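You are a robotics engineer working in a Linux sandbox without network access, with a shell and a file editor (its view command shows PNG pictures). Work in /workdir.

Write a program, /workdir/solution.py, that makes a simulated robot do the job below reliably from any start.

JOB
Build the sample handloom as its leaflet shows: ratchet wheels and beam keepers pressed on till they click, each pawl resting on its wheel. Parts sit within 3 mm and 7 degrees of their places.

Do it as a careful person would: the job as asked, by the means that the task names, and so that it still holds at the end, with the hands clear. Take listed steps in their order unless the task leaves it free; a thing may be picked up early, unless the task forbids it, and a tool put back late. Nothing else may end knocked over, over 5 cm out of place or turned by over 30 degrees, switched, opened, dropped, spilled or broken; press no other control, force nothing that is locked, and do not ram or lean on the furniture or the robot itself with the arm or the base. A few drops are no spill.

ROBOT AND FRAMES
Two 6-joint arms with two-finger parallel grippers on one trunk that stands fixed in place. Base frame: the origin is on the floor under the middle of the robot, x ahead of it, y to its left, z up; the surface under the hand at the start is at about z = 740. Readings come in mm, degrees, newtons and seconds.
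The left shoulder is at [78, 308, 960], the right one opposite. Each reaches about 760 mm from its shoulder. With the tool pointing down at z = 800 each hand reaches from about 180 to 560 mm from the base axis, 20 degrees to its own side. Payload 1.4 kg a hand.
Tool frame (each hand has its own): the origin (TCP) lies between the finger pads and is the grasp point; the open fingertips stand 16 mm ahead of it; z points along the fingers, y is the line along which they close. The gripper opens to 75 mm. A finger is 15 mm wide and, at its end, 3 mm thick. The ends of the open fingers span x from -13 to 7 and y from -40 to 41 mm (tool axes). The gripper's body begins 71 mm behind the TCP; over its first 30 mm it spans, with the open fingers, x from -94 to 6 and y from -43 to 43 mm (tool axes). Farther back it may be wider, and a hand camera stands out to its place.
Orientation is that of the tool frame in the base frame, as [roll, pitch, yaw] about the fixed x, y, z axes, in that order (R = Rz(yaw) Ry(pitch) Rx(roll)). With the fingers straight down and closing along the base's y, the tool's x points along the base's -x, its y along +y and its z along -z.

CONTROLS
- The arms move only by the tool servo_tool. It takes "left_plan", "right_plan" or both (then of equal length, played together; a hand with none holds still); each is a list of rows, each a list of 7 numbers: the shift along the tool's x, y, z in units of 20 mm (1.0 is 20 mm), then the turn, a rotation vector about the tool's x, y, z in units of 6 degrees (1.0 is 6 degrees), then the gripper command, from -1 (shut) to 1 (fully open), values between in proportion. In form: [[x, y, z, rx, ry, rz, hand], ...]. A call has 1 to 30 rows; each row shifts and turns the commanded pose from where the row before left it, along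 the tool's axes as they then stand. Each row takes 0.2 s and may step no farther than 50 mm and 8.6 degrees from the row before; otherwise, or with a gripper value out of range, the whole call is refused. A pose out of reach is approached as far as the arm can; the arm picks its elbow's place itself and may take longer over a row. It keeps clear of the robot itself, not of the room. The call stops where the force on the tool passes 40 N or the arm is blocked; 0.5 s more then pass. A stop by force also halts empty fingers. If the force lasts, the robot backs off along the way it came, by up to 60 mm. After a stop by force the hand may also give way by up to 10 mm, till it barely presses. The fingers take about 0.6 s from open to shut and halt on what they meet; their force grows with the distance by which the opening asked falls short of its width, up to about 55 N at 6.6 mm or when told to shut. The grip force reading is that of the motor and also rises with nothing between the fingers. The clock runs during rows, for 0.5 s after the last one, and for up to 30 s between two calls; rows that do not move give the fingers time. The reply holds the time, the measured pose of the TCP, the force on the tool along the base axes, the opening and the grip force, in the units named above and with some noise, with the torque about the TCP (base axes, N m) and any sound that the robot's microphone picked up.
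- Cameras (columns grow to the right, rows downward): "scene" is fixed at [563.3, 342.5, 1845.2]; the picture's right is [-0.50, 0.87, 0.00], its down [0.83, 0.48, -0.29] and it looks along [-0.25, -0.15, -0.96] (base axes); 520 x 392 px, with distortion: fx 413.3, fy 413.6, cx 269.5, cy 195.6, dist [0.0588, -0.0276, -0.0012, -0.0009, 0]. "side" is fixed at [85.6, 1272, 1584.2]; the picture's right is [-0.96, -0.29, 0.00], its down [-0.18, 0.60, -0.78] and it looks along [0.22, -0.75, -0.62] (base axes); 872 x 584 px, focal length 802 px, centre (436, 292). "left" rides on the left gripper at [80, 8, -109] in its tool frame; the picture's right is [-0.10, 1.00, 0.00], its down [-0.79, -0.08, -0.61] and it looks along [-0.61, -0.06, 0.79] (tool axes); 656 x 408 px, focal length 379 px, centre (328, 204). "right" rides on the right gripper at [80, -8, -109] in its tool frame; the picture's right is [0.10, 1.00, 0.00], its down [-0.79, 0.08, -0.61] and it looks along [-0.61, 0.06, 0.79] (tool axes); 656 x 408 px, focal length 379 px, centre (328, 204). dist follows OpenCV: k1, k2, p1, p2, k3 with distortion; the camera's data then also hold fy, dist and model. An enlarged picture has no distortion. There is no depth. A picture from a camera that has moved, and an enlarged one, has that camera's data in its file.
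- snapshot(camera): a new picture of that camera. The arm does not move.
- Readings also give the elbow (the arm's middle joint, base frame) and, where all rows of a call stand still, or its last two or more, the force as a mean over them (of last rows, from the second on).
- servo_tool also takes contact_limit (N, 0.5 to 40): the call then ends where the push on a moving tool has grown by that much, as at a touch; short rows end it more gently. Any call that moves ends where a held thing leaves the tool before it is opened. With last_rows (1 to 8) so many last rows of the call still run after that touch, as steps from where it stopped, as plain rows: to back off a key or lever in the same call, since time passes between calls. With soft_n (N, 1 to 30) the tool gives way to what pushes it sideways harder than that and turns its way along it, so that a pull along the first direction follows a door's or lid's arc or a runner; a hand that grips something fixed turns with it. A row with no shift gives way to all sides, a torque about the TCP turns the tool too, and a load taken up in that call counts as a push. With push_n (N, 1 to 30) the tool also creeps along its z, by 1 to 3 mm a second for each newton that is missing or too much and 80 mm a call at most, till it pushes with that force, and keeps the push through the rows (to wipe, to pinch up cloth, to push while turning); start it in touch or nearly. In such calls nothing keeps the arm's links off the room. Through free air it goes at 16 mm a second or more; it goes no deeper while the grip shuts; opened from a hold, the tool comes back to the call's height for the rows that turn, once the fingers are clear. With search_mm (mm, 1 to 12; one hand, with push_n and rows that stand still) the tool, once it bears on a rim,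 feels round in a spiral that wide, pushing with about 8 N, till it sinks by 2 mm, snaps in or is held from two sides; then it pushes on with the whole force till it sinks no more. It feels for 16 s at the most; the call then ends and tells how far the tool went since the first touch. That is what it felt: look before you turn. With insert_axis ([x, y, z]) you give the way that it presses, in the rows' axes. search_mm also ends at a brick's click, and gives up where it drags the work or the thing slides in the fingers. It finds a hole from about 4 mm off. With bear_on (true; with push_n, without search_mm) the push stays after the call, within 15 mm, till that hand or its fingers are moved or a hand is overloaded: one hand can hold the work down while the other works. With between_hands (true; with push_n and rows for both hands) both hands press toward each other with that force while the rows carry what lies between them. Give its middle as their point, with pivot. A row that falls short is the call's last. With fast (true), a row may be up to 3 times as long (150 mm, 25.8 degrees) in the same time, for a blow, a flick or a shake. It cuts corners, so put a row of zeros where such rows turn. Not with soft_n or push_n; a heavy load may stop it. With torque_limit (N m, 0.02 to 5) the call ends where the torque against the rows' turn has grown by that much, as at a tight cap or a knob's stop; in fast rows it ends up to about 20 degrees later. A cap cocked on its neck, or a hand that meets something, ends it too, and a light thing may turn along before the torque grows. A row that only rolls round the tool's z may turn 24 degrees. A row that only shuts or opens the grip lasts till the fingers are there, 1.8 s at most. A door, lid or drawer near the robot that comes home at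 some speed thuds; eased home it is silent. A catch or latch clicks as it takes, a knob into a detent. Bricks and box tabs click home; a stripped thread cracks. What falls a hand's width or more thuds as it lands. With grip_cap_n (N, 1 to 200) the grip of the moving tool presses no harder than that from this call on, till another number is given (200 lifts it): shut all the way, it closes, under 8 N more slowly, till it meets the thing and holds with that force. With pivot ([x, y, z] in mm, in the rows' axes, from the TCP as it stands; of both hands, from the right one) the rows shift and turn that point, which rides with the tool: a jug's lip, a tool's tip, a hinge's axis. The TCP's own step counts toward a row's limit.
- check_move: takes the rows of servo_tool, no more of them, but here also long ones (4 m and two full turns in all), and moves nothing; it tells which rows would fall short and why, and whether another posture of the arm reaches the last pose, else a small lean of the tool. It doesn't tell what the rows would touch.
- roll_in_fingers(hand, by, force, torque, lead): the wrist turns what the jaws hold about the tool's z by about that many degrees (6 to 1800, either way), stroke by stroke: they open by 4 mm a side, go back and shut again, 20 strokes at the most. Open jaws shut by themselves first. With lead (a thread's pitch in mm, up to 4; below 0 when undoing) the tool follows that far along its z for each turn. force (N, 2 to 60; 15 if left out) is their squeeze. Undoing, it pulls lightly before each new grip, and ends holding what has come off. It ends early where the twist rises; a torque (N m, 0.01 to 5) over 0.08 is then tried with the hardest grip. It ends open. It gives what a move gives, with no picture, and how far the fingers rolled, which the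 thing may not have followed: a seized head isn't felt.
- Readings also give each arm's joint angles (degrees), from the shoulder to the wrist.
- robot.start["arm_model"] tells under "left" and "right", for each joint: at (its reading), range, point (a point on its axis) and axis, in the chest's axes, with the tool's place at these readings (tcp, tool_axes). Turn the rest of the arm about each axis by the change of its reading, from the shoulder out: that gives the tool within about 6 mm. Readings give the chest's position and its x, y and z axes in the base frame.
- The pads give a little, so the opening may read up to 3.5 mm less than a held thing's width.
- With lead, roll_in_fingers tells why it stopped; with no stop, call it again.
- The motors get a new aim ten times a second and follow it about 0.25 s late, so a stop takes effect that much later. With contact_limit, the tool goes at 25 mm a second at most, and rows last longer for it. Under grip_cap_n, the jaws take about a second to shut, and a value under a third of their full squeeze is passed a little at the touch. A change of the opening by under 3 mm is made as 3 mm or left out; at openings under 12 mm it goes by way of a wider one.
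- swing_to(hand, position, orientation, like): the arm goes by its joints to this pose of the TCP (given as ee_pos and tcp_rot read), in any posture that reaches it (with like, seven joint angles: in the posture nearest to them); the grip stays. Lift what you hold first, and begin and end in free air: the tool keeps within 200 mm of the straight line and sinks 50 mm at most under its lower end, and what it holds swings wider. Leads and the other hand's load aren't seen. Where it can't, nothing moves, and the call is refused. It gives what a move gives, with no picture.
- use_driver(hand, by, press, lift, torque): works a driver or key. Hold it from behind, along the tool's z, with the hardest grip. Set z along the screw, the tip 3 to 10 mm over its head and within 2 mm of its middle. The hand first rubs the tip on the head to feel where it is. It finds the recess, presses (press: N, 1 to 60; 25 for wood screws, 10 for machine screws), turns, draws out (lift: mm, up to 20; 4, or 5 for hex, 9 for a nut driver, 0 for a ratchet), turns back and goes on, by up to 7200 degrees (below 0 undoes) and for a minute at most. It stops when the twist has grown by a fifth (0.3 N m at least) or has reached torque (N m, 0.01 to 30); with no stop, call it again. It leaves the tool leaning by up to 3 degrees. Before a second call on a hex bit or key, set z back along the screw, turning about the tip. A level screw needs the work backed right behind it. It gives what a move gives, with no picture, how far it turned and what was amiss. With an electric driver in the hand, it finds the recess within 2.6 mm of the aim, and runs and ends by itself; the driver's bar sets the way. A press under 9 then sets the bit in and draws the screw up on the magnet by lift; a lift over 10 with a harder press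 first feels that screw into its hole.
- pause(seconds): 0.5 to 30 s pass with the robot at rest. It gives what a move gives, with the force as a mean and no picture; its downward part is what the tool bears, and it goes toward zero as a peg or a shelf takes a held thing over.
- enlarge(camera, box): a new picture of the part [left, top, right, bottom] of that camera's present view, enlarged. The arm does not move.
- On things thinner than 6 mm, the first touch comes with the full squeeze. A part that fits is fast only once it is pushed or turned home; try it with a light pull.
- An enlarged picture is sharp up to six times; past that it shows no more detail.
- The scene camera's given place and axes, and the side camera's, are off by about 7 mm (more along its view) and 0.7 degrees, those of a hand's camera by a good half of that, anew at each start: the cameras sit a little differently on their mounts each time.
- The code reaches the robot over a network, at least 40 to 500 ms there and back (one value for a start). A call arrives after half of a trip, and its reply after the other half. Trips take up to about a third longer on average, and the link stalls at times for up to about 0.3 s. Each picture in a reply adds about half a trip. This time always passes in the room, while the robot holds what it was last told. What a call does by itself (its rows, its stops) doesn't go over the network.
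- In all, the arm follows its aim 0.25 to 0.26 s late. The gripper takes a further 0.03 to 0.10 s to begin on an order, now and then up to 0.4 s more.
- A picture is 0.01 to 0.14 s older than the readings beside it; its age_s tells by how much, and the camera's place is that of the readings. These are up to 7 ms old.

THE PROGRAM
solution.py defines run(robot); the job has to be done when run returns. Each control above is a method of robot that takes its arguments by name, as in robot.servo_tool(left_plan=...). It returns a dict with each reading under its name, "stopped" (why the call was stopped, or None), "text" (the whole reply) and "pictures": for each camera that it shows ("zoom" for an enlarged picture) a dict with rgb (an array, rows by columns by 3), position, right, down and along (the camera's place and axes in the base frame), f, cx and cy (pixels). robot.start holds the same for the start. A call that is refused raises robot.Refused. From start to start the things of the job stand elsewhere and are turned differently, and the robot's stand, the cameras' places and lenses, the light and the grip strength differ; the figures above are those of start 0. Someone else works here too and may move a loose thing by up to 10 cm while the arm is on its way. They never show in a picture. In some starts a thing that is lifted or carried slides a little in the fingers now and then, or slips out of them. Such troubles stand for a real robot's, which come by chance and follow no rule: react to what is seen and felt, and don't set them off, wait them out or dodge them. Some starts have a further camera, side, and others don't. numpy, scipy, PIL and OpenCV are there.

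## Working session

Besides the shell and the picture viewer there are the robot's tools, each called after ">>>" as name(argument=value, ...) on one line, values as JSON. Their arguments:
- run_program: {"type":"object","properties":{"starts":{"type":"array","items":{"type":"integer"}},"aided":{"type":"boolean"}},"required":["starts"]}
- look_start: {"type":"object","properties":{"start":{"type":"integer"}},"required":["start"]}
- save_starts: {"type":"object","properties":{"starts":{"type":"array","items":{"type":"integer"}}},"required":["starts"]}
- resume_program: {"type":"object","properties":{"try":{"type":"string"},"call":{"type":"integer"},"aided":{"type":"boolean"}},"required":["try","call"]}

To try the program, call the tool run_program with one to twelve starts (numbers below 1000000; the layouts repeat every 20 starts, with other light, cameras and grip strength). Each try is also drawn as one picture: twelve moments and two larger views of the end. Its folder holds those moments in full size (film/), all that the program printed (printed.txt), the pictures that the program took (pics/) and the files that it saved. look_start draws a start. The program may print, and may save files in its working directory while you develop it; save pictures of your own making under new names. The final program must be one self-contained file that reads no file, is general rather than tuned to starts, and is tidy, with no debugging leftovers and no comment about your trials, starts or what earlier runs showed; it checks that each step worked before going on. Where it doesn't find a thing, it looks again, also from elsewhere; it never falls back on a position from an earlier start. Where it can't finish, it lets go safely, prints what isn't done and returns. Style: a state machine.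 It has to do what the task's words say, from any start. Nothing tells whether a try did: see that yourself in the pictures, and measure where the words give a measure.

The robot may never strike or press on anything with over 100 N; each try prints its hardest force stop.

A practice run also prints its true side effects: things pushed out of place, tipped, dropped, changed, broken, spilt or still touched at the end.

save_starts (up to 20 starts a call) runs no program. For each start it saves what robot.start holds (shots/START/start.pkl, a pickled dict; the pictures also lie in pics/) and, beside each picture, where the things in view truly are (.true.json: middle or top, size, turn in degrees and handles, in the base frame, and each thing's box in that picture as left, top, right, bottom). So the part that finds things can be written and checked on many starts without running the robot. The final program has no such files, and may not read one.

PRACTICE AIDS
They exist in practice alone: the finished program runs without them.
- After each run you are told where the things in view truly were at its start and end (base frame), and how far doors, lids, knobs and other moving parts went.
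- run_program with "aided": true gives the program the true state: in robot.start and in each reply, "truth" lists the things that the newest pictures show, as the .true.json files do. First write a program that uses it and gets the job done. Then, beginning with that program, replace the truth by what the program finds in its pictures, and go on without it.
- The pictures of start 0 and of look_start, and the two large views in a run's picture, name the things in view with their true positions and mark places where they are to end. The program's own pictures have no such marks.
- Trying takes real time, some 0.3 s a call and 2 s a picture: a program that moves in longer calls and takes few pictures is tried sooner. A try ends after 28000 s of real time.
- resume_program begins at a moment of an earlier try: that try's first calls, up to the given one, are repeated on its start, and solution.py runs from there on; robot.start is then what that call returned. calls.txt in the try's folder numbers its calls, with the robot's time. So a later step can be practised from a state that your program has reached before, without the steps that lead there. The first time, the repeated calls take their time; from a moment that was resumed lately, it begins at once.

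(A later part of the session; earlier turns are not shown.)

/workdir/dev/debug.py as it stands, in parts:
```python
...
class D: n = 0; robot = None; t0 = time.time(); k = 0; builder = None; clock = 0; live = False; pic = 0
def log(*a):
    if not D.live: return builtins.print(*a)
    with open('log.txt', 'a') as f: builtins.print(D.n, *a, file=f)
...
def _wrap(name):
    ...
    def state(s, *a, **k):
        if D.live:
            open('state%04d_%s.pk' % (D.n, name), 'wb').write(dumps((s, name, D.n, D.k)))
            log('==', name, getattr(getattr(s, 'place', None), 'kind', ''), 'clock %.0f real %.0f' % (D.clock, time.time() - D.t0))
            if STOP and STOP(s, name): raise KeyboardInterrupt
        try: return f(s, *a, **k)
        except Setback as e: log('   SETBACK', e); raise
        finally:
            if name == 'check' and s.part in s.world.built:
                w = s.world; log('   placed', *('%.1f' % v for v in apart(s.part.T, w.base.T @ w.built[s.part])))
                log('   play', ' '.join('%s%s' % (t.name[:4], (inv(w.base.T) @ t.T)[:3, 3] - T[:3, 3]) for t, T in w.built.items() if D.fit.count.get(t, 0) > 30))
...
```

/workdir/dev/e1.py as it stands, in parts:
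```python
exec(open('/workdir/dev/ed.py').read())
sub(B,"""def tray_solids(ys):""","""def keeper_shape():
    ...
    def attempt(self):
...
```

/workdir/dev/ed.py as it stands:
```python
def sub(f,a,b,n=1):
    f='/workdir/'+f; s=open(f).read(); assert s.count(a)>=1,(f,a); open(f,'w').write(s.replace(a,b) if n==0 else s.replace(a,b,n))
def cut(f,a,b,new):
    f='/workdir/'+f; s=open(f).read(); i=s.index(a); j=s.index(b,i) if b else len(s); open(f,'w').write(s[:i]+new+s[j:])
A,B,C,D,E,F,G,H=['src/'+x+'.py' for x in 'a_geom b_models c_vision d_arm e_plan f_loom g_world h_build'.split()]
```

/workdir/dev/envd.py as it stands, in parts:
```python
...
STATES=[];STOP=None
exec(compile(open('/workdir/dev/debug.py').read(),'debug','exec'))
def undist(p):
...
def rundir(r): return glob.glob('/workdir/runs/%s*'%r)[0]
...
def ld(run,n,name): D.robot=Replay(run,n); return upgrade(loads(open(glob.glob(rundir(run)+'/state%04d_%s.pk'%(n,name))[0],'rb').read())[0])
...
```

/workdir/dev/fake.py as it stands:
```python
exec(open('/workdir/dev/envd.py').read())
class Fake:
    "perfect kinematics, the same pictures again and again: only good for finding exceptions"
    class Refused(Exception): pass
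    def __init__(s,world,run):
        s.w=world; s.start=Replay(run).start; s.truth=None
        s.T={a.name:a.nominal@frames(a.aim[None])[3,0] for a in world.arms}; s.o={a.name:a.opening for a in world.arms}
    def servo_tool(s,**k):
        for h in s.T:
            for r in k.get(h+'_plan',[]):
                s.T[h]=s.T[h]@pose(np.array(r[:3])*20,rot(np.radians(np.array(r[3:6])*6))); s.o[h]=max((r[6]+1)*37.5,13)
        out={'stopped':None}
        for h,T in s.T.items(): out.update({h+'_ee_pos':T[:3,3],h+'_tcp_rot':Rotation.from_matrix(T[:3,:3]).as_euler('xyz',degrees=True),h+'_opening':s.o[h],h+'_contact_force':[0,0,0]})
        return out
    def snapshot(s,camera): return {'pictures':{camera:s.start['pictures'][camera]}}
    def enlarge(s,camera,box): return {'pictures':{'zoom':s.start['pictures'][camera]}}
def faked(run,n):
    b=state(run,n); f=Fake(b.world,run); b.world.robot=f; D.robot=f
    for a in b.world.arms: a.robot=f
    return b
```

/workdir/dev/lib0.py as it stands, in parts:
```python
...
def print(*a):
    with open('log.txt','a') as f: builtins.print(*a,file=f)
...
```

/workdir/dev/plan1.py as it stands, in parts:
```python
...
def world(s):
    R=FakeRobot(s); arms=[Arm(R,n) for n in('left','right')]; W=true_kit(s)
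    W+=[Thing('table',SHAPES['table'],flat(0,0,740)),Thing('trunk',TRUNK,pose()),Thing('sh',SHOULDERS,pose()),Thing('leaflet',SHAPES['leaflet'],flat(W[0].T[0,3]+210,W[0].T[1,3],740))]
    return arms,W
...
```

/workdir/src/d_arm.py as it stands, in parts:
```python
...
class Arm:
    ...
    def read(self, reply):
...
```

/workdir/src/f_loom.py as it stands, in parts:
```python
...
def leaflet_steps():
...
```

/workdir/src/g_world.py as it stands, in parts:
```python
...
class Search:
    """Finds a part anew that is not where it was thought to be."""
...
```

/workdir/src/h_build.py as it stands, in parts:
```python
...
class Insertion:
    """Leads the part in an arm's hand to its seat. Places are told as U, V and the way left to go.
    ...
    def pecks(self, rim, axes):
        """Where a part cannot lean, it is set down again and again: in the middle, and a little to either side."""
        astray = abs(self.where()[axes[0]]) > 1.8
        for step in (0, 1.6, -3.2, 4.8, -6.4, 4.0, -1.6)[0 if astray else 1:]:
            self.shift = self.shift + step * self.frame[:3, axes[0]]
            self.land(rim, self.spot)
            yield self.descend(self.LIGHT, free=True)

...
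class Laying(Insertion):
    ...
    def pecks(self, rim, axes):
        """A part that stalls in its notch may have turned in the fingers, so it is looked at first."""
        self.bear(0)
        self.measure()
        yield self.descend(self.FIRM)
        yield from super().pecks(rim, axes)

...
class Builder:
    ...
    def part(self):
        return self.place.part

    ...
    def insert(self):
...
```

```bash
cd /workdir && python3 - <<'E'
exec(open('/workdir/dev/ed.py').read())
f='/workdir/dev/debug.py'; s=open(f).read()
s=s.replace("""        except Setback as e: log('   SETBACK', e); raise
""","""        except Setback as e: log('   SETBACK', e); raise
        except (ValueError, D.robot.Refused if hasattr(D.robot, 'Refused') else ValueError) as e: log('   SETBACK ERROR', traceback.format_exc()); raise
""")
open(f,'w').write(s)
E
cat dev/env.py; cat src/f_loom.py
```

```text
import re,json,glob,pickle,sys,time,os
os.environ.setdefault('OPENBLAS_NUM_THREADS','1')
exec(open('/workdir/dev/meas.py').read())
for _f in sorted(glob.glob('/workdir/src/[b-y]_*.py')): exec(compile(open(_f).read(),_f,'exec'))
_s=open('/workdir/dev/pm.py').read(); exec(_s[_s.index('def draw'):_s.index('def layout')])
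def kit(base,lt,rt):
    W=[Thing('base',SHAPES['base'],flat(base[0],base[1],762,base[2]))]
    for n,p in(('frame tray',lt),('fittings tray',rt)):
        T=flat(p[0],p[1],740,p[2]); W.append(Thing(n,SHAPES[n],T)); W+=[Thing(k,SHAPES[k],T@P) for k,P in PACKING[n]]
    return W
def truth(s):
    seen={}
    for f in glob.glob(f'/workdir/shots/{s%20}/pics/*.true.json'):
        for t in json.load(open(f))['things']: seen[(t['name'],tuple(t['centre']))]=t
    return list(seen.values())
def true_kit(s):
    T=truth(s); g=lambda n:[t for t in T if t['name']==n][0]; f=lambda n,o=0:g(n)['centre'][:2]+[g(n)['yaw']+o]
    return kit(f('loom base'),f('plain loom side'),f('sample shuttle',90))
def read_pose(r,h): return pose(r[h+'_ee_pos'],Rotation.from_euler('xyz',r[h+'_tcp_rot'],degrees=True).as_matrix())
class FakeRobot:
    def __init__(s,n=0): s.start=pickle.load(open(f'/workdir/shots/{n}/start.pkl','rb'))
def hulls(view,things,im=None,col=(0,255,0),gamma=.6):
    if im is None: im=np.ascontiguousarray((255*(view.rgb[:,:,::-1]/255)**gamma).astype(np.uint8))
    for t in things:
        for s in t.shape.solids:
            u,d=view.project(apply(t.T,s.corners))
            if d.min()>20: cv2.polylines(im,[(cv2.convexHull(u.astype(np.float32))*4).astype(np.int32)],True,col,1,cv2.LINE_AA,2)
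    return im
# ---------------------------------------------------------------- the loom

U, V = 0, 1


class Fitting:
    """How a kind of part goes home, along way in the base's frame. U and V are the two directions across that way.

    The part leads with a point nose mm ahead of its origin. rims tells with how many mm to go it can land on
    something, and in which directions it is then to be swept. In each direction it comes leaning by slant degrees
    and aside mm from its middle, and its guides may give way by give mm. For the last short mm there is no room
    for the fingers to open, and it may be let go with enough mm to go."""

    def __init__(self, nose, rims, slant, aside, give=(0, 0), way=-Z, short=0.0, enough=2.5, clicks=False):
        self.nose, self.rims, self.way, self.short, self.enough, self.clicks = nose, rims, way, short, enough, clicks
        self.slant, self.aside, self.give = (np.array(pair, float) for pair in (slant, aside, give))
        self.levels = np.array([max((left for left, axes in rims.items() if axis in axes), default=0) for axis in (U, V)])
        self.entry = max(rims) + 2


FITTINGS = {
    'side': Fitting(0, {14: (V, U), 7: (U,)}, (1, 12), (3, 4), (4, 0)),
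    'post': Fitting(0, {17: (V, U)}, (8, 8), (4, 4)),
    'rail': Fitting(-18, {36: (V,), 18: (U,)}, (12, 0), (3.5, 0), (0, 4)),
    'beam': Fitting(0, {41: (V,), 30: (U,)}, (0, 0), (0, 0), (0, 3), enough=12),
    'wheel': Fitting(7, {17: (V,)}, (0, -12), (0, 3), way=Y, short=9, clicks=True),
    'keeper': Fitting(17, {17: (U,), 7: (V,)}, (12, 0), (4, 0), enough=4, clicks=True),
    'pawl': Fitting(5, {16: (V,)}, (0, -12), (0, 3), way=Y, short=7),
    'heddle': Fitting(0, {74: (U,), 67: (U, V)}, (10, 3.5), (3.5, 3), (4, 4)),
    'shuttle': Fitting(5, {8: (U,)}, (8, 0), (4, 0), (2, 4)),
}


# How loosely the parts sit in the loom: sigmas of their shift in mm and their turn in degrees, in the base's axes.
PLAY = {'side': ((0.3, 0.4, 0), (1.5, 0, 0)), 'post': ((0.3, 0.3, 0), (0.8, 0.8, 0)), 'rail': ((0.4, 0.8, 0), 0),
        'beam': ((0.3, 1.8, 0), 0), 'wheel': ((0, 2, 0), (0, 6, 0)), 'keeper': ((0, 1, 0), 0),
        'pawl': ((0, 1.5, 0), (0, 3, 0)), 'heddle': ((1, 1, 0), 0), 'shuttle': ((1, 1, 0), 0)}


class Place:
    """Where a part belongs, in the base's frame. It is put in at T, from where it settles at home."""

    def __init__(self, kind, home, T=None):
        self.kind, self.home, self.fitting = kind, home, FITTINGS[kind.split()[-1]]
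        self.T = home if T is None else T
        self.settling = home @ inv(self.T)
        self.part, self.done, self.fast, self.pressed = None, False, False, False

    def holds(self, T):
        """Tells whether the part, at the pose T in the base's frame, sits here."""
        shape, off = SHAPES[self.kind], inv(self.home) @ T
        return np.linalg.norm(apply(off, shape.middle) - shape.middle) < 3.5 and shape.depth(apply(off, shape.corners)).max() < 5.5


def pawl_place(s):
    """A pawl goes on raised over its wheel, and with its hub ahead, since a finger is in the way of its tip."""
    return Place('pawl', flat(s * 42, -100, 69.5, 90 - 90 * s) @ spun(X, 90) @ spun(Z, -3),
                 flat(s * 42, -99, 69.5, 90 - 93 * s) @ spun(X, 90) @ spun(Z, 5))


def leaflet_steps():
    return [
        [Place('plain side', flat(0, 85, -14)), Place('pinned side', flat(0, -85, -14))],
        [Place('post', flat(0, 64, -17, 180)), Place('post', flat(0, -64, -17))]
        + mirrored(lambda s: Place('rail', flat(s * 128, 0, 30, 90))),
        [Place('cloth beam', flat(-85, 0, 40.6, 90)), Place('warp beam', flat(85, 0, 40.6, 90))],
        mirrored(lambda s: Place('wheel', pose((s * 85, -100, 40.6)) @ spun(X, 90)))
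        + [Place('keeper', flat(s * 85, t * 85, 66)) for t in (-1, 1) for s in (-1, 1)],
        mirrored(pawl_place) + [Place('heddle', flat(0, 0, 23, 90)), Place('shuttle', flat(-35, 0, 88, 90))]]


class Hold:
    """A family of grips: the fingertips at one of the tips, closing along across, and pointing along towards
    after a lean about across. They open by gap a side, and only a hold that fits is used to put a part in."""

    def __init__(self, tips, across, towards, width, leans=range(-60, 61, 10), gap=7.0, fits=True, cost=0.0):
        self.width, self.gap, self.fits = width, gap, fits
        self.tools, self.costs = [], []
        for (rank, tip), lean, y in itertools.product(enumerate(tips), leans, (across, -across)):
            z = turn(across, lean) @ towards
            self.tools.append(pose(tip - TIP[2] * z, np.column_stack([np.cross(y, z), y, z])))
            self.costs.append(cost + 0.3 * rank + (lean / 70) ** 2)


class Kind:
    """The grips of a kind of part as tool poses in its frame, and the turns that leave it as it was."""

    def __init__(self, name, holds, alike):
        self.shape, self.alike = SHAPES[name], np.array(alike)
        rows = [(T, cost, h.width, h.gap, h.fits) for h in holds for T, cost in zip(h.tools, h.costs)]
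        tools, costs, widths, gaps, fits = (np.array(column) for column in zip(*rows))
        alone = Obstacles([Thing(name, self.shape, pose())])
        free = alone.room(hand_pieces(tools, widths + 2 * gaps)) > 1.5
        self.tools = (self.alike[:, None] @ tools[free]).reshape(-1, 4, 4)
        self.costs, self.widths, self.gaps, self.fits = (np.tile(a[free], len(alike)) for a in (costs, widths, gaps, fits))
        self.openings = self.widths + 2 * self.gaps


@functools.cache
def kind_of(name):
    same, half_turn = [pose()], [pose(), spun(Z, 180)]
    if name == 'base':
        return Kind(name, [Hold([(x, 98.25, -10) for x in (0, 50, -50, 100, -100)], Y, -Z, 13.5, (-20, 0, 20), 4.0)], half_turn)
    if name.endswith('side'):
        fallen = mirrored(lambda s: Hold([(x, 3 * s, 73) for x in (-107, 107)], X, s * Y, 30.8, (-20, 0, 20), 3.5, False))
        return Kind(name, [Hold([(0, 0, 77), (12, 0, 77), (-12, 0, 77)], Y, -Z, 12)] + fallen, same)
    if name.endswith('beam'):
        tips = [(x, 0, -7) for x in (0, 20, -20, 40, -40)]
        return Kind(name, [Hold(tips, Y, -Z, 34 if name == 'cloth beam' else 40, range(-60, 61, 15), gap=5.0)],
                    [spun(X, a) for a in range(0, 360, 20)])
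    if name == 'rail':
        return Kind(name, [Hold([(x, 0, 24) for x in (0, 25, -25)], Y, -Z, 10),
                           Hold([(x, 2.5, 22) for x in (55, -55)], Z, Y, 44, (-30, 0, 30), 5.0, False)], half_turn)
    if name == 'post':
        return Kind(name, [Hold([(0, 0, 88), (0, 0, 96)], X, -Z, 24),
                           Hold([(0, 0, 40)], X, -Z, 24, (-90, -70, 70, 90), fits=False),
                           Hold([(0, 0, 30)], Y, -Z, 20, (-90, -70, 70, 90), fits=False)], same)
    if name == 'heddle':
        return Kind(name, [Hold([(x, 0, 72) for x in (0, 25, -25)], Y, -Z, 10)], half_turn)
    if name == 'shuttle':
        return Kind(name, [Hold([(x, 0, -4) for x in (0, 20, -20, 40, -40)], Y, -Z, 27, gap=5.0),
                           Hold([(x, 0, 0) for x in (75, -75)], Z, Y, 10, (-30, 0, 30), fits=False)],
                    half_turn + [T @ spun(X, 180) for T in half_turn])
    if name == 'keeper':
        wide = range(-90, 91, 15)
        return Kind(name, [Hold([(0, 0, 2.5), (0, 0, 5), (8, 0, 4), (11, 0, 4)], Y, -Z, 15, wide, gap=5.0),
                           Hold([(0, 0, 2.5), (0, 0, 5), (0, 3, 6), (0, -3, 6)], X, -Z, 30, wide, gap=4.0, cost=0.3),
                           Hold([(0, y, -10) for y in (3, -3)], X, -Z, 12, range(90, 271, 30), 5.0, False),
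                           Hold([(0, 0, -8)], Y, -Z, 12, range(90, 271, 30), 5.0, False),
                           Hold([(x, y, -2.5) for x in (-3, 0, 3) for y in (-3, 1)], Z, -Y, 29, range(-90, 91, 10), 4.0, False)], half_turn)
    if name == 'wheel':
        return Kind(name, [Hold([(0, 0, -4)], Y, -Z, 44, (-40, -20, 0, 20, 40), gap=5.0, fits=False),
                           Hold([(10, 0, 0)], Z, -X, 14, (0,), gap=4.0)],
                    [spun(Z, a) @ spun(X, b) for a in np.arange(0, 360, 22.5) for b in (0, 180)])
    return Kind(name, [Hold([(0, 0, -2.5)], Y, -Z, 18, (-40, -20, 0, 20, 40), gap=5.0, fits=False),
                       Hold([(34, -3, 0)], Z, -Y, 10, gap=4.0)], [pose(), spun(X, 180)])


def upright(up):
    return Rotation.align_vectors([Z], [unit(up)])[0].as_matrix()


def lying(shape, R):
    return pose(-(shape.corners @ R[2]).min() * Z, R)


def rests_of(name):
    """The poses in which a part can lie on the level z = 0; in the first it is safe to put it down."""
    ups = {'post': (Z, X, -X, Y, -Y), 'keeper': (Z, Y, -Z, (0.88, 0, 0.47)), 'rail': (Z, Y), 'heddle': (Z, Y),
           'plain side': (Z, Y, -Y), 'pinned side': (Z, -Y, (0, 0.97, 0.23)), 'pawl': (Z, (-0.08, 1, 0))}.get(name, [Z])
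    return [lying(SHAPES[name], upright(up)) for up in ups]


def attitudes(name, tilted):
    """The ways in which a part may lie turned: at rest on a level, or leaning on something as well."""
    shape, rests = SHAPES[name], [T[:3, :3] for T in rests_of(name)]
    if tilted:
        ups = [turn(Z, 137.5 * k) @ turn(Y, math.degrees(math.acos(1 - (k + 0.5) / 20))) @ Z for k in range(40)]
        rests += [upright(up / np.maximum(shape.high - shape.low, 40) ** 0.75) for up in ups]
    return np.vstack([turns(Z, np.arange(0, 360, np.clip(400 / shape.reach, 4, 12))) @ R for R in rests])


class Leg:
    """One hand's share in moving a part: its grip, the part's pose at the end, and what happens there."""

    PLACE, PASS, PUT_DOWN, PUT_BACK = 'place', 'pass', 'put down', 'put back'

    def __init__(self, arm, tool, width, gap, fits, end=None, ending=None):
        self.arm, self.tool, self.width, self.gap, self.fits = arm, tool, width, gap, fits
        self.opening, self.end, self.ending = width + 2 * gap, end, ending

    def until(self, end, ending):
        return Leg(self.arm, self.tool, self.width, self.gap, self.fits, end, ending)


class Planner:
    """Finds the legs that take a part to its place: directly, from hand to hand, or by way of a put-down."""

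    BACK, LIFT, STAND_OFF = 45.0, 45.0, 20.0
    PASSING, RESTING, FREEING = 5.0, 7.0, 50.0

    def __init__(self, arms, things, part, place, base, leeway=0.0, whim=0):
        """The fingers may brush things by leeway mm. After setbacks, a whim above 0 makes it try other grips."""
        self.arms, self.part, self.kind, self.leeway = arms, part, kind_of(part.name), leeway
        self.costs = self.kind.costs + np.random.default_rng(whim).uniform(0, min(whim, 3), len(self.kind.costs))
        self.things = [t for t in things if t is not part]
        way, short = base[:3, :3] @ place.fitting.way, place.fitting.short
        self.goals = base @ place.T @ self.kind.alike
        self.short, self.out = -way * short, -way * (place.fitting.entry + self.STAND_OFF - short)
        fits, count = self.kind.fits, len(self.kind.tools)
        self.last_costs = {arm: np.full(count, np.inf) for arm in arms}
        self.last_ends = {arm: np.zeros((count, 4, 4)) for arm in arms}
        for arm in arms:
            self.last_costs[arm][fits], self.last_ends[arm][fits] = self.placing(
                arm, self.kind.tools[fits], self.kind.openings[fits])

    def lifting(self, arm, tools, openings, most=150):
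        return working(arm, self.things, tools, openings, self.LIFT * Z, self.leeway, most)

    def picking(self, arm, T, costs=0.0):
        """For each grip, the cost of picking the part up from the pose T, on top of the given costs."""
        costs, kind = costs + self.costs, self.kind
        ks = np.isfinite(costs)
        costs[ks] += self.lifting(arm, T @ kind.tools[ks], kind.openings[ks], 300)
        return costs

    def placing(self, arm, tools, openings):
        """For each of some grips: the cost of putting the part in with it, and the part's pose then."""
        every = (shifted(self.goals, self.short) @ tools[:, None]).reshape(-1, 4, 4)
        _, first, back = np.unique((every.reshape(-1, 16) @ np.sqrt(np.arange(16))).round(4), True, True)
        cost = working(arm, self.things, every[first], np.repeat(openings, len(self.goals))[first], self.out, self.leeway)
        cost = cost[back].reshape(len(tools), -1)
        return cost.min(1), self.goals[cost.argmin(1)]

    def leg(self, arm, k):
        kind = self.kind
        return Leg(arm, kind.tools[k], kind.widths[k], kind.gaps[k], kind.fits[k], self.last_ends[arm][k], Leg.PLACE)

    def plan(self, held=None):
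        """The cost and the legs, beginning with the leg held if the part is in a hand already."""
        if held:
            cost, end = self.placing(held.arm, held.tool[None], np.array([held.opening]))
            firsts, plans = [(0.0, held)], [(cost[0] if held.fits else np.inf, [held.until(end[0], Leg.PLACE)])]
        else:
            firsts, plans = [], []
            for arm in self.arms:
                costs = self.picking(arm, self.part.T)
                firsts += [(costs[k], self.leg(arm, k)) for k in np.argsort(costs)[:25] if np.isfinite(costs[k])]
                costs = costs + self.last_costs[arm]
                plans.append((costs.min(), [self.leg(arm, costs.argmin())]))
        placeable = any(np.isfinite(costs).any() for costs in self.last_costs.values())
        for planning in (self.passing, self.resting, self.freeing) if placeable else ():
            plans += planning(firsts, min(cost for cost, _ in plans))
        cost, legs = min(plans, key=lambda plan: plan[0])
        return cost, legs if np.isfinite(cost) else []

    def passing(self, firsts, limit):
        pairs, plans = [], []
        for cost, leg in firsts:
            taker = next(a for a in self.arms if a is not leg.arm)
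            costs = cost + self.PASSING + self.costs + self.last_costs[taker]
            ks = np.argsort(costs)[:min(200, (costs < limit).sum())]
            if len(ks):
                costs = costs[ks] + cramped(self.between_hands(leg, ks) - 1, self.leeway / 2)
                pairs += [(costs[i], leg, self.leg(taker, ks[i])) for i in np.argsort(costs)[:5]]
        for cost, giving, taking in sorted(pairs, key=lambda pair: pair[0])[:40]:
            if cost + 0.5 < limit:
                effort, end = self.meeting(giving, taking)
                plans.append((cost + effort, [giving.until(end, Leg.PASS), taking]))
                limit = min(limit, cost + effort)
        return plans

    def between_hands(self, leg, ks):
        """The room between the hand of a leg and hands with the grips ks, either of them open."""
        kind, rooms = self.kind, []
        for mine, theirs in ((leg.width, kind.openings), (leg.opening, kind.widths)):
            hand = [Thing('hand', shape, T[0]) for shape, T in hand_pieces(leg.tool[None], mine)]
            rooms.append(Obstacles(hand).room(hand_pieces(kind.tools[ks], theirs[ks]), 8.0))
        return np.minimum(*rooms)

    def meeting(self, giving, taking):
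        """The cost of the best pose at which to pass the part on, and that pose."""
        poses = meeting_poses()
        qs = [[leg.arm.joints(poses @ leg.tool @ pose(-back * Z)) for back in (0, self.BACK)] for leg in (giving, taking)]
        cost = sum(strain(q) + (q[:, 3:] ** 2).sum(1) / 12000 for pair in qs for q in pair) / 2
        for k in np.argsort(cost)[:min(8, np.isfinite(cost).sum())]:
            giver, taker = giving.arm.body(qs[0][0][k], giving.opening), taking.arm.pieces(qs[1][0][k], taking.opening)
            rooms = [Obstacles(giver).room(taker[4:]), Obstacles(giver[4:]).room(taker[:4]),
                     Mover(giving.arm, self.things, giving.opening, self.part, inv(giving.tool)).room([qs[0][0][k]]),
                     Mover(taking.arm, self.things, taking.opening).room([qs[1][0][k]])]
            if min(rooms) > 12:
                return cost[k], poses[k]
        return np.inf, None

    def spots(self, rest, count):
        """Poses in which the part can be left on a tray or on the base, lying as it does in the pose rest."""
        rng, shape = np.random.default_rng(0), self.kind.shape
        floors = [t.T @ pose(rng.uniform(t.shape.low, t.shape.high) * (1, 1, 0) + FLOORS[t.name] * Z)
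                  for t in self.things if t.name in FLOORS for _ in range(count)]
        spots = np.array([T @ spun(Z, rng.uniform(0, 360)) @ rest @ self.kind.alike[rng.integers(len(self.kind.alike))]
                          for T in floors])
        under = apply(spots, shape.corners[np.argsort(shape.corners[:, 0])[::1 + len(shape.corners) // 16]])
        under[:, :, 2] = under[:, :, 2].min(1, keepdims=True) - 3
        borne = [t.shape.depth(apply(inv(t.T), under.reshape(-1, 3))) < 0 for t in self.things if t.name in FLOORS]
        free = Obstacles(self.things).room([(shape, shifted(spots, 8 * Z))], 8.0) > 7.5
        return spots[free & np.any(borne, 0).reshape(len(spots), -1).all(1)]

    def resting(self, firsts, limit):
        if not firsts or limit < self.RESTING + 2:
            return []
        spots, plans = self.spots(rests_of(self.part.name)[0], 500), []
        if not len(spots):
            return []

        def rough(arm, tools, costs):
            at = (spots[:, None] @ tools).reshape(-1, 4, 4)
            return (strain(arm.joints(at)) + 2.5 * (1 + at[:, 2, 2])).reshape(len(spots), -1).T + costs[:, None]
        lasts = {arm: np.argsort(costs + self.costs)[:60] for arm, costs in self.last_costs.items()}
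        putting = np.vstack([rough(leg.arm, leg.tool[None], np.array([cost])) for cost, leg in firsts])
        taking = np.vstack([rough(arm, self.kind.tools[ks], self.last_costs[arm][ks]) for arm, ks in lasts.items()])
        total = putting.min(0) + taking.min(0)
        for k in np.argsort(total)[:min(10, np.isfinite(total).sum())]:
            options = [firsts[i] for i in np.argsort(putting[:, k])[:3]]
            costs = [cost + self.lifting(leg.arm, (spots[k] @ leg.tool)[None], np.array([leg.opening]))[0] for cost, leg in options]
            cost = min(costs) + min(self.picking(arm, spots[k], self.last_costs[arm]).min() for arm in self.arms)
            plans.append((cost + self.RESTING, [options[np.argmin(costs)][1].until(spots[k], Leg.PUT_DOWN)]))
        return plans

    def freeing(self, firsts, limit):
        """As a last resort the part is only put down where there are more ways to take it."""
        plans = []
        for rest in rests_of(self.part.name) if np.isinf(limit) else []:
            spots = self.spots(rest, 200)
            for cost, leg in sorted(firsts, key=lambda first: first[0])[:3]:
                costs = cost + self.lifting(leg.arm, spots @ leg.tool, np.full(len(spots), leg.opening))
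                for k in np.argsort(costs)[:min(3, np.isfinite(costs).sum())]:
                    ways = sum(np.isfinite(self.picking(arm, spots[k])).sum() for arm in self.arms)
                    plans.append((self.FREEING + costs[k] + 200 / (ways + 1), [leg.until(spots[k], Leg.PUT_DOWN)]))
            if plans:
                break
        return plans


def working(arm, things, tools, openings, away, leeway=0.0, most=150):
    """What it costs to work at each of some tool poses, to come along the fingers and to leave by away."""
    qs = [arm.joints(T) for T in (tools, tools @ pose(-Planner.BACK * Z), shifted(tools, away))]
    cost = sum(strain(q) for q in qs) / 3 + 2.5 * (1 + tools[:, 2, 2])
    rows = np.argsort(cost)[:min(most, np.isfinite(cost).sum())]
    total = np.full(len(cost), np.inf)
    if len(rows):
        room = Mover(arm, things, np.tile(openings[rows], 3)).room(np.vstack([q[rows] for q in qs]), 8.0)
        total[rows] = cost[rows] + cramped(room.reshape(3, -1).min(0), leeway)
    return total


def cramped(room, leeway=0.0):
    """What it costs to work with so little room. At a price, up to leeway mm of the least room may be lacking."""
    lack = np.maximum(0.8 - room, 0)
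    return np.where(lack <= leeway, 4 / (room + lack) - 0.5 + 14 * lack / max(leeway, 1), np.inf)


@functools.cache
def meeting_poses(count=5000):
    poses = np.tile(np.eye(4), (count, 1, 1))
    poses[:, :3, :3] = Rotation.random(count, 0).as_matrix()
    poses[:, :3, 3] = np.random.default_rng(0).uniform((330, -90, 930), (470, 90, 1020), (count, 3))
    return poses
```

```bash
cd /workdir && ls runs/050_start72*/state*insert.pk | tail -5; ls runs/050_start78*/state*_{spot,weigh}.pk | tail -4; ls runs/050*/state*put_down.pk | head -3; cat > dev/t.py <<'E'
exec(open('/workdir/dev/fake.py').read())
import traceback
D.quiet=True
def fresh(b):
    for old,new in zip(b.places,sum(leaflet_steps(),[])): old.fitting=new.fitting
    if b.insertion: b.insertion.fitting=b.place.fitting
    return b
def go(run,pat,name,k=-1):
    f=sorted(glob.glob(rundir(run)+'/state*_%s.pk'%pat))[k]; n=int(os.path.basename(f)[5:9])
    b=ld(run,n,pat); fk=Fake(b.world,run); b.world.robot=fk; D.robot=fk
    for a in b.world.arms: a.robot=fk
    fresh(b); t=time.time()
    try: print(run,name,b.part.name,'->',getattr(b,name)().__name__,time.time()-t)
    except Setback as e: print(run,name,'setback',e)
    return b
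go('050_start78','spot','spot')
go('050_start78','weigh','weigh')
go('050_start77','put_down','put_down')
b=ld('050_start72',int(sorted(glob.glob(rundir('050_start72')+'/state*_insert.pk'))[-1].split('state')[-1][:4]),'insert')
fk=Fake(b.world,'050_start72'); b.world.robot=fk; D.robot=fk
for a in b.world.arms: a.robot=fk
fresh(b)
Insertion.measure=lambda s:None
print(b.part.name,b.insert())
I=b.insertion
print(list(I.pecks(7,(V,))))
old=Insertion.attempt; Insertion.attempt=lambda s:False
print(I.attempt())
s=Search(b.world,b.part,[]); print(s.ups)
E
python3 dev/t.py 2>&1 | grep -v "^      " | tail -30
```

```text
runs/050_start72/state1557_insert.pk
runs/050_start72/state1657_insert.pk
runs/050_start72/state1726_insert.pk
runs/050_start72/state1779_insert.pk
runs/050_start72/state1851_insert.pk
runs/050_start78/state0794_spot.pk
runs/050_start78/state0819_spot.pk
runs/050_start78/state0843_spot.pk
runs/050_start78/state0867_spot.pk
runs/050_start4/state0288_put_down.pk
runs/050_start4/state0858_put_down.pk
runs/050_start4/state1221_put_down.pk
050_start78 spot keeper -> grasp 0.34961509704589844
050_start78 weigh wheel -> plan 0.21133184432983398
050_start77 put_down keeper -> plan 0.8093376159667969
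    hover [ 1 -1] at [-4.  0. 18.] tilt [-0.  8.  0.] F [0. 0. 0.] 
    ATTEMPT shuttle True
shuttle <bound method Builder.release of <__main__.Builder object at 0x7f74bebe8640>>
[np.float64(-12.091188482808493), np.float64(-3.5000000000001776), np.float64(-3.5000000000002904), np.float64(-3.500000000000063), np.float64(-3.5000000000002904), np.float64(-3.500000000000063), np.float64(-3.4999999999999467), np.float64(-3.500000000000404)]
False
[[ 0.  0.  1.]
 [ 0.  0.  1.]
 [ 0.  0. -1.]
 [ 0.  0. -1.]]
```

```bash
cd /workdir && python3 dev/mk.py "stop=s.setbacks>4" && rm -rf src_old12 && cp -r src src_old12; df -h /workdir | tail -1; du -sh runs
```

```text
2764 lines
/dev/vda        252G  9.3G   72G  12% /
7.6G	runs
```

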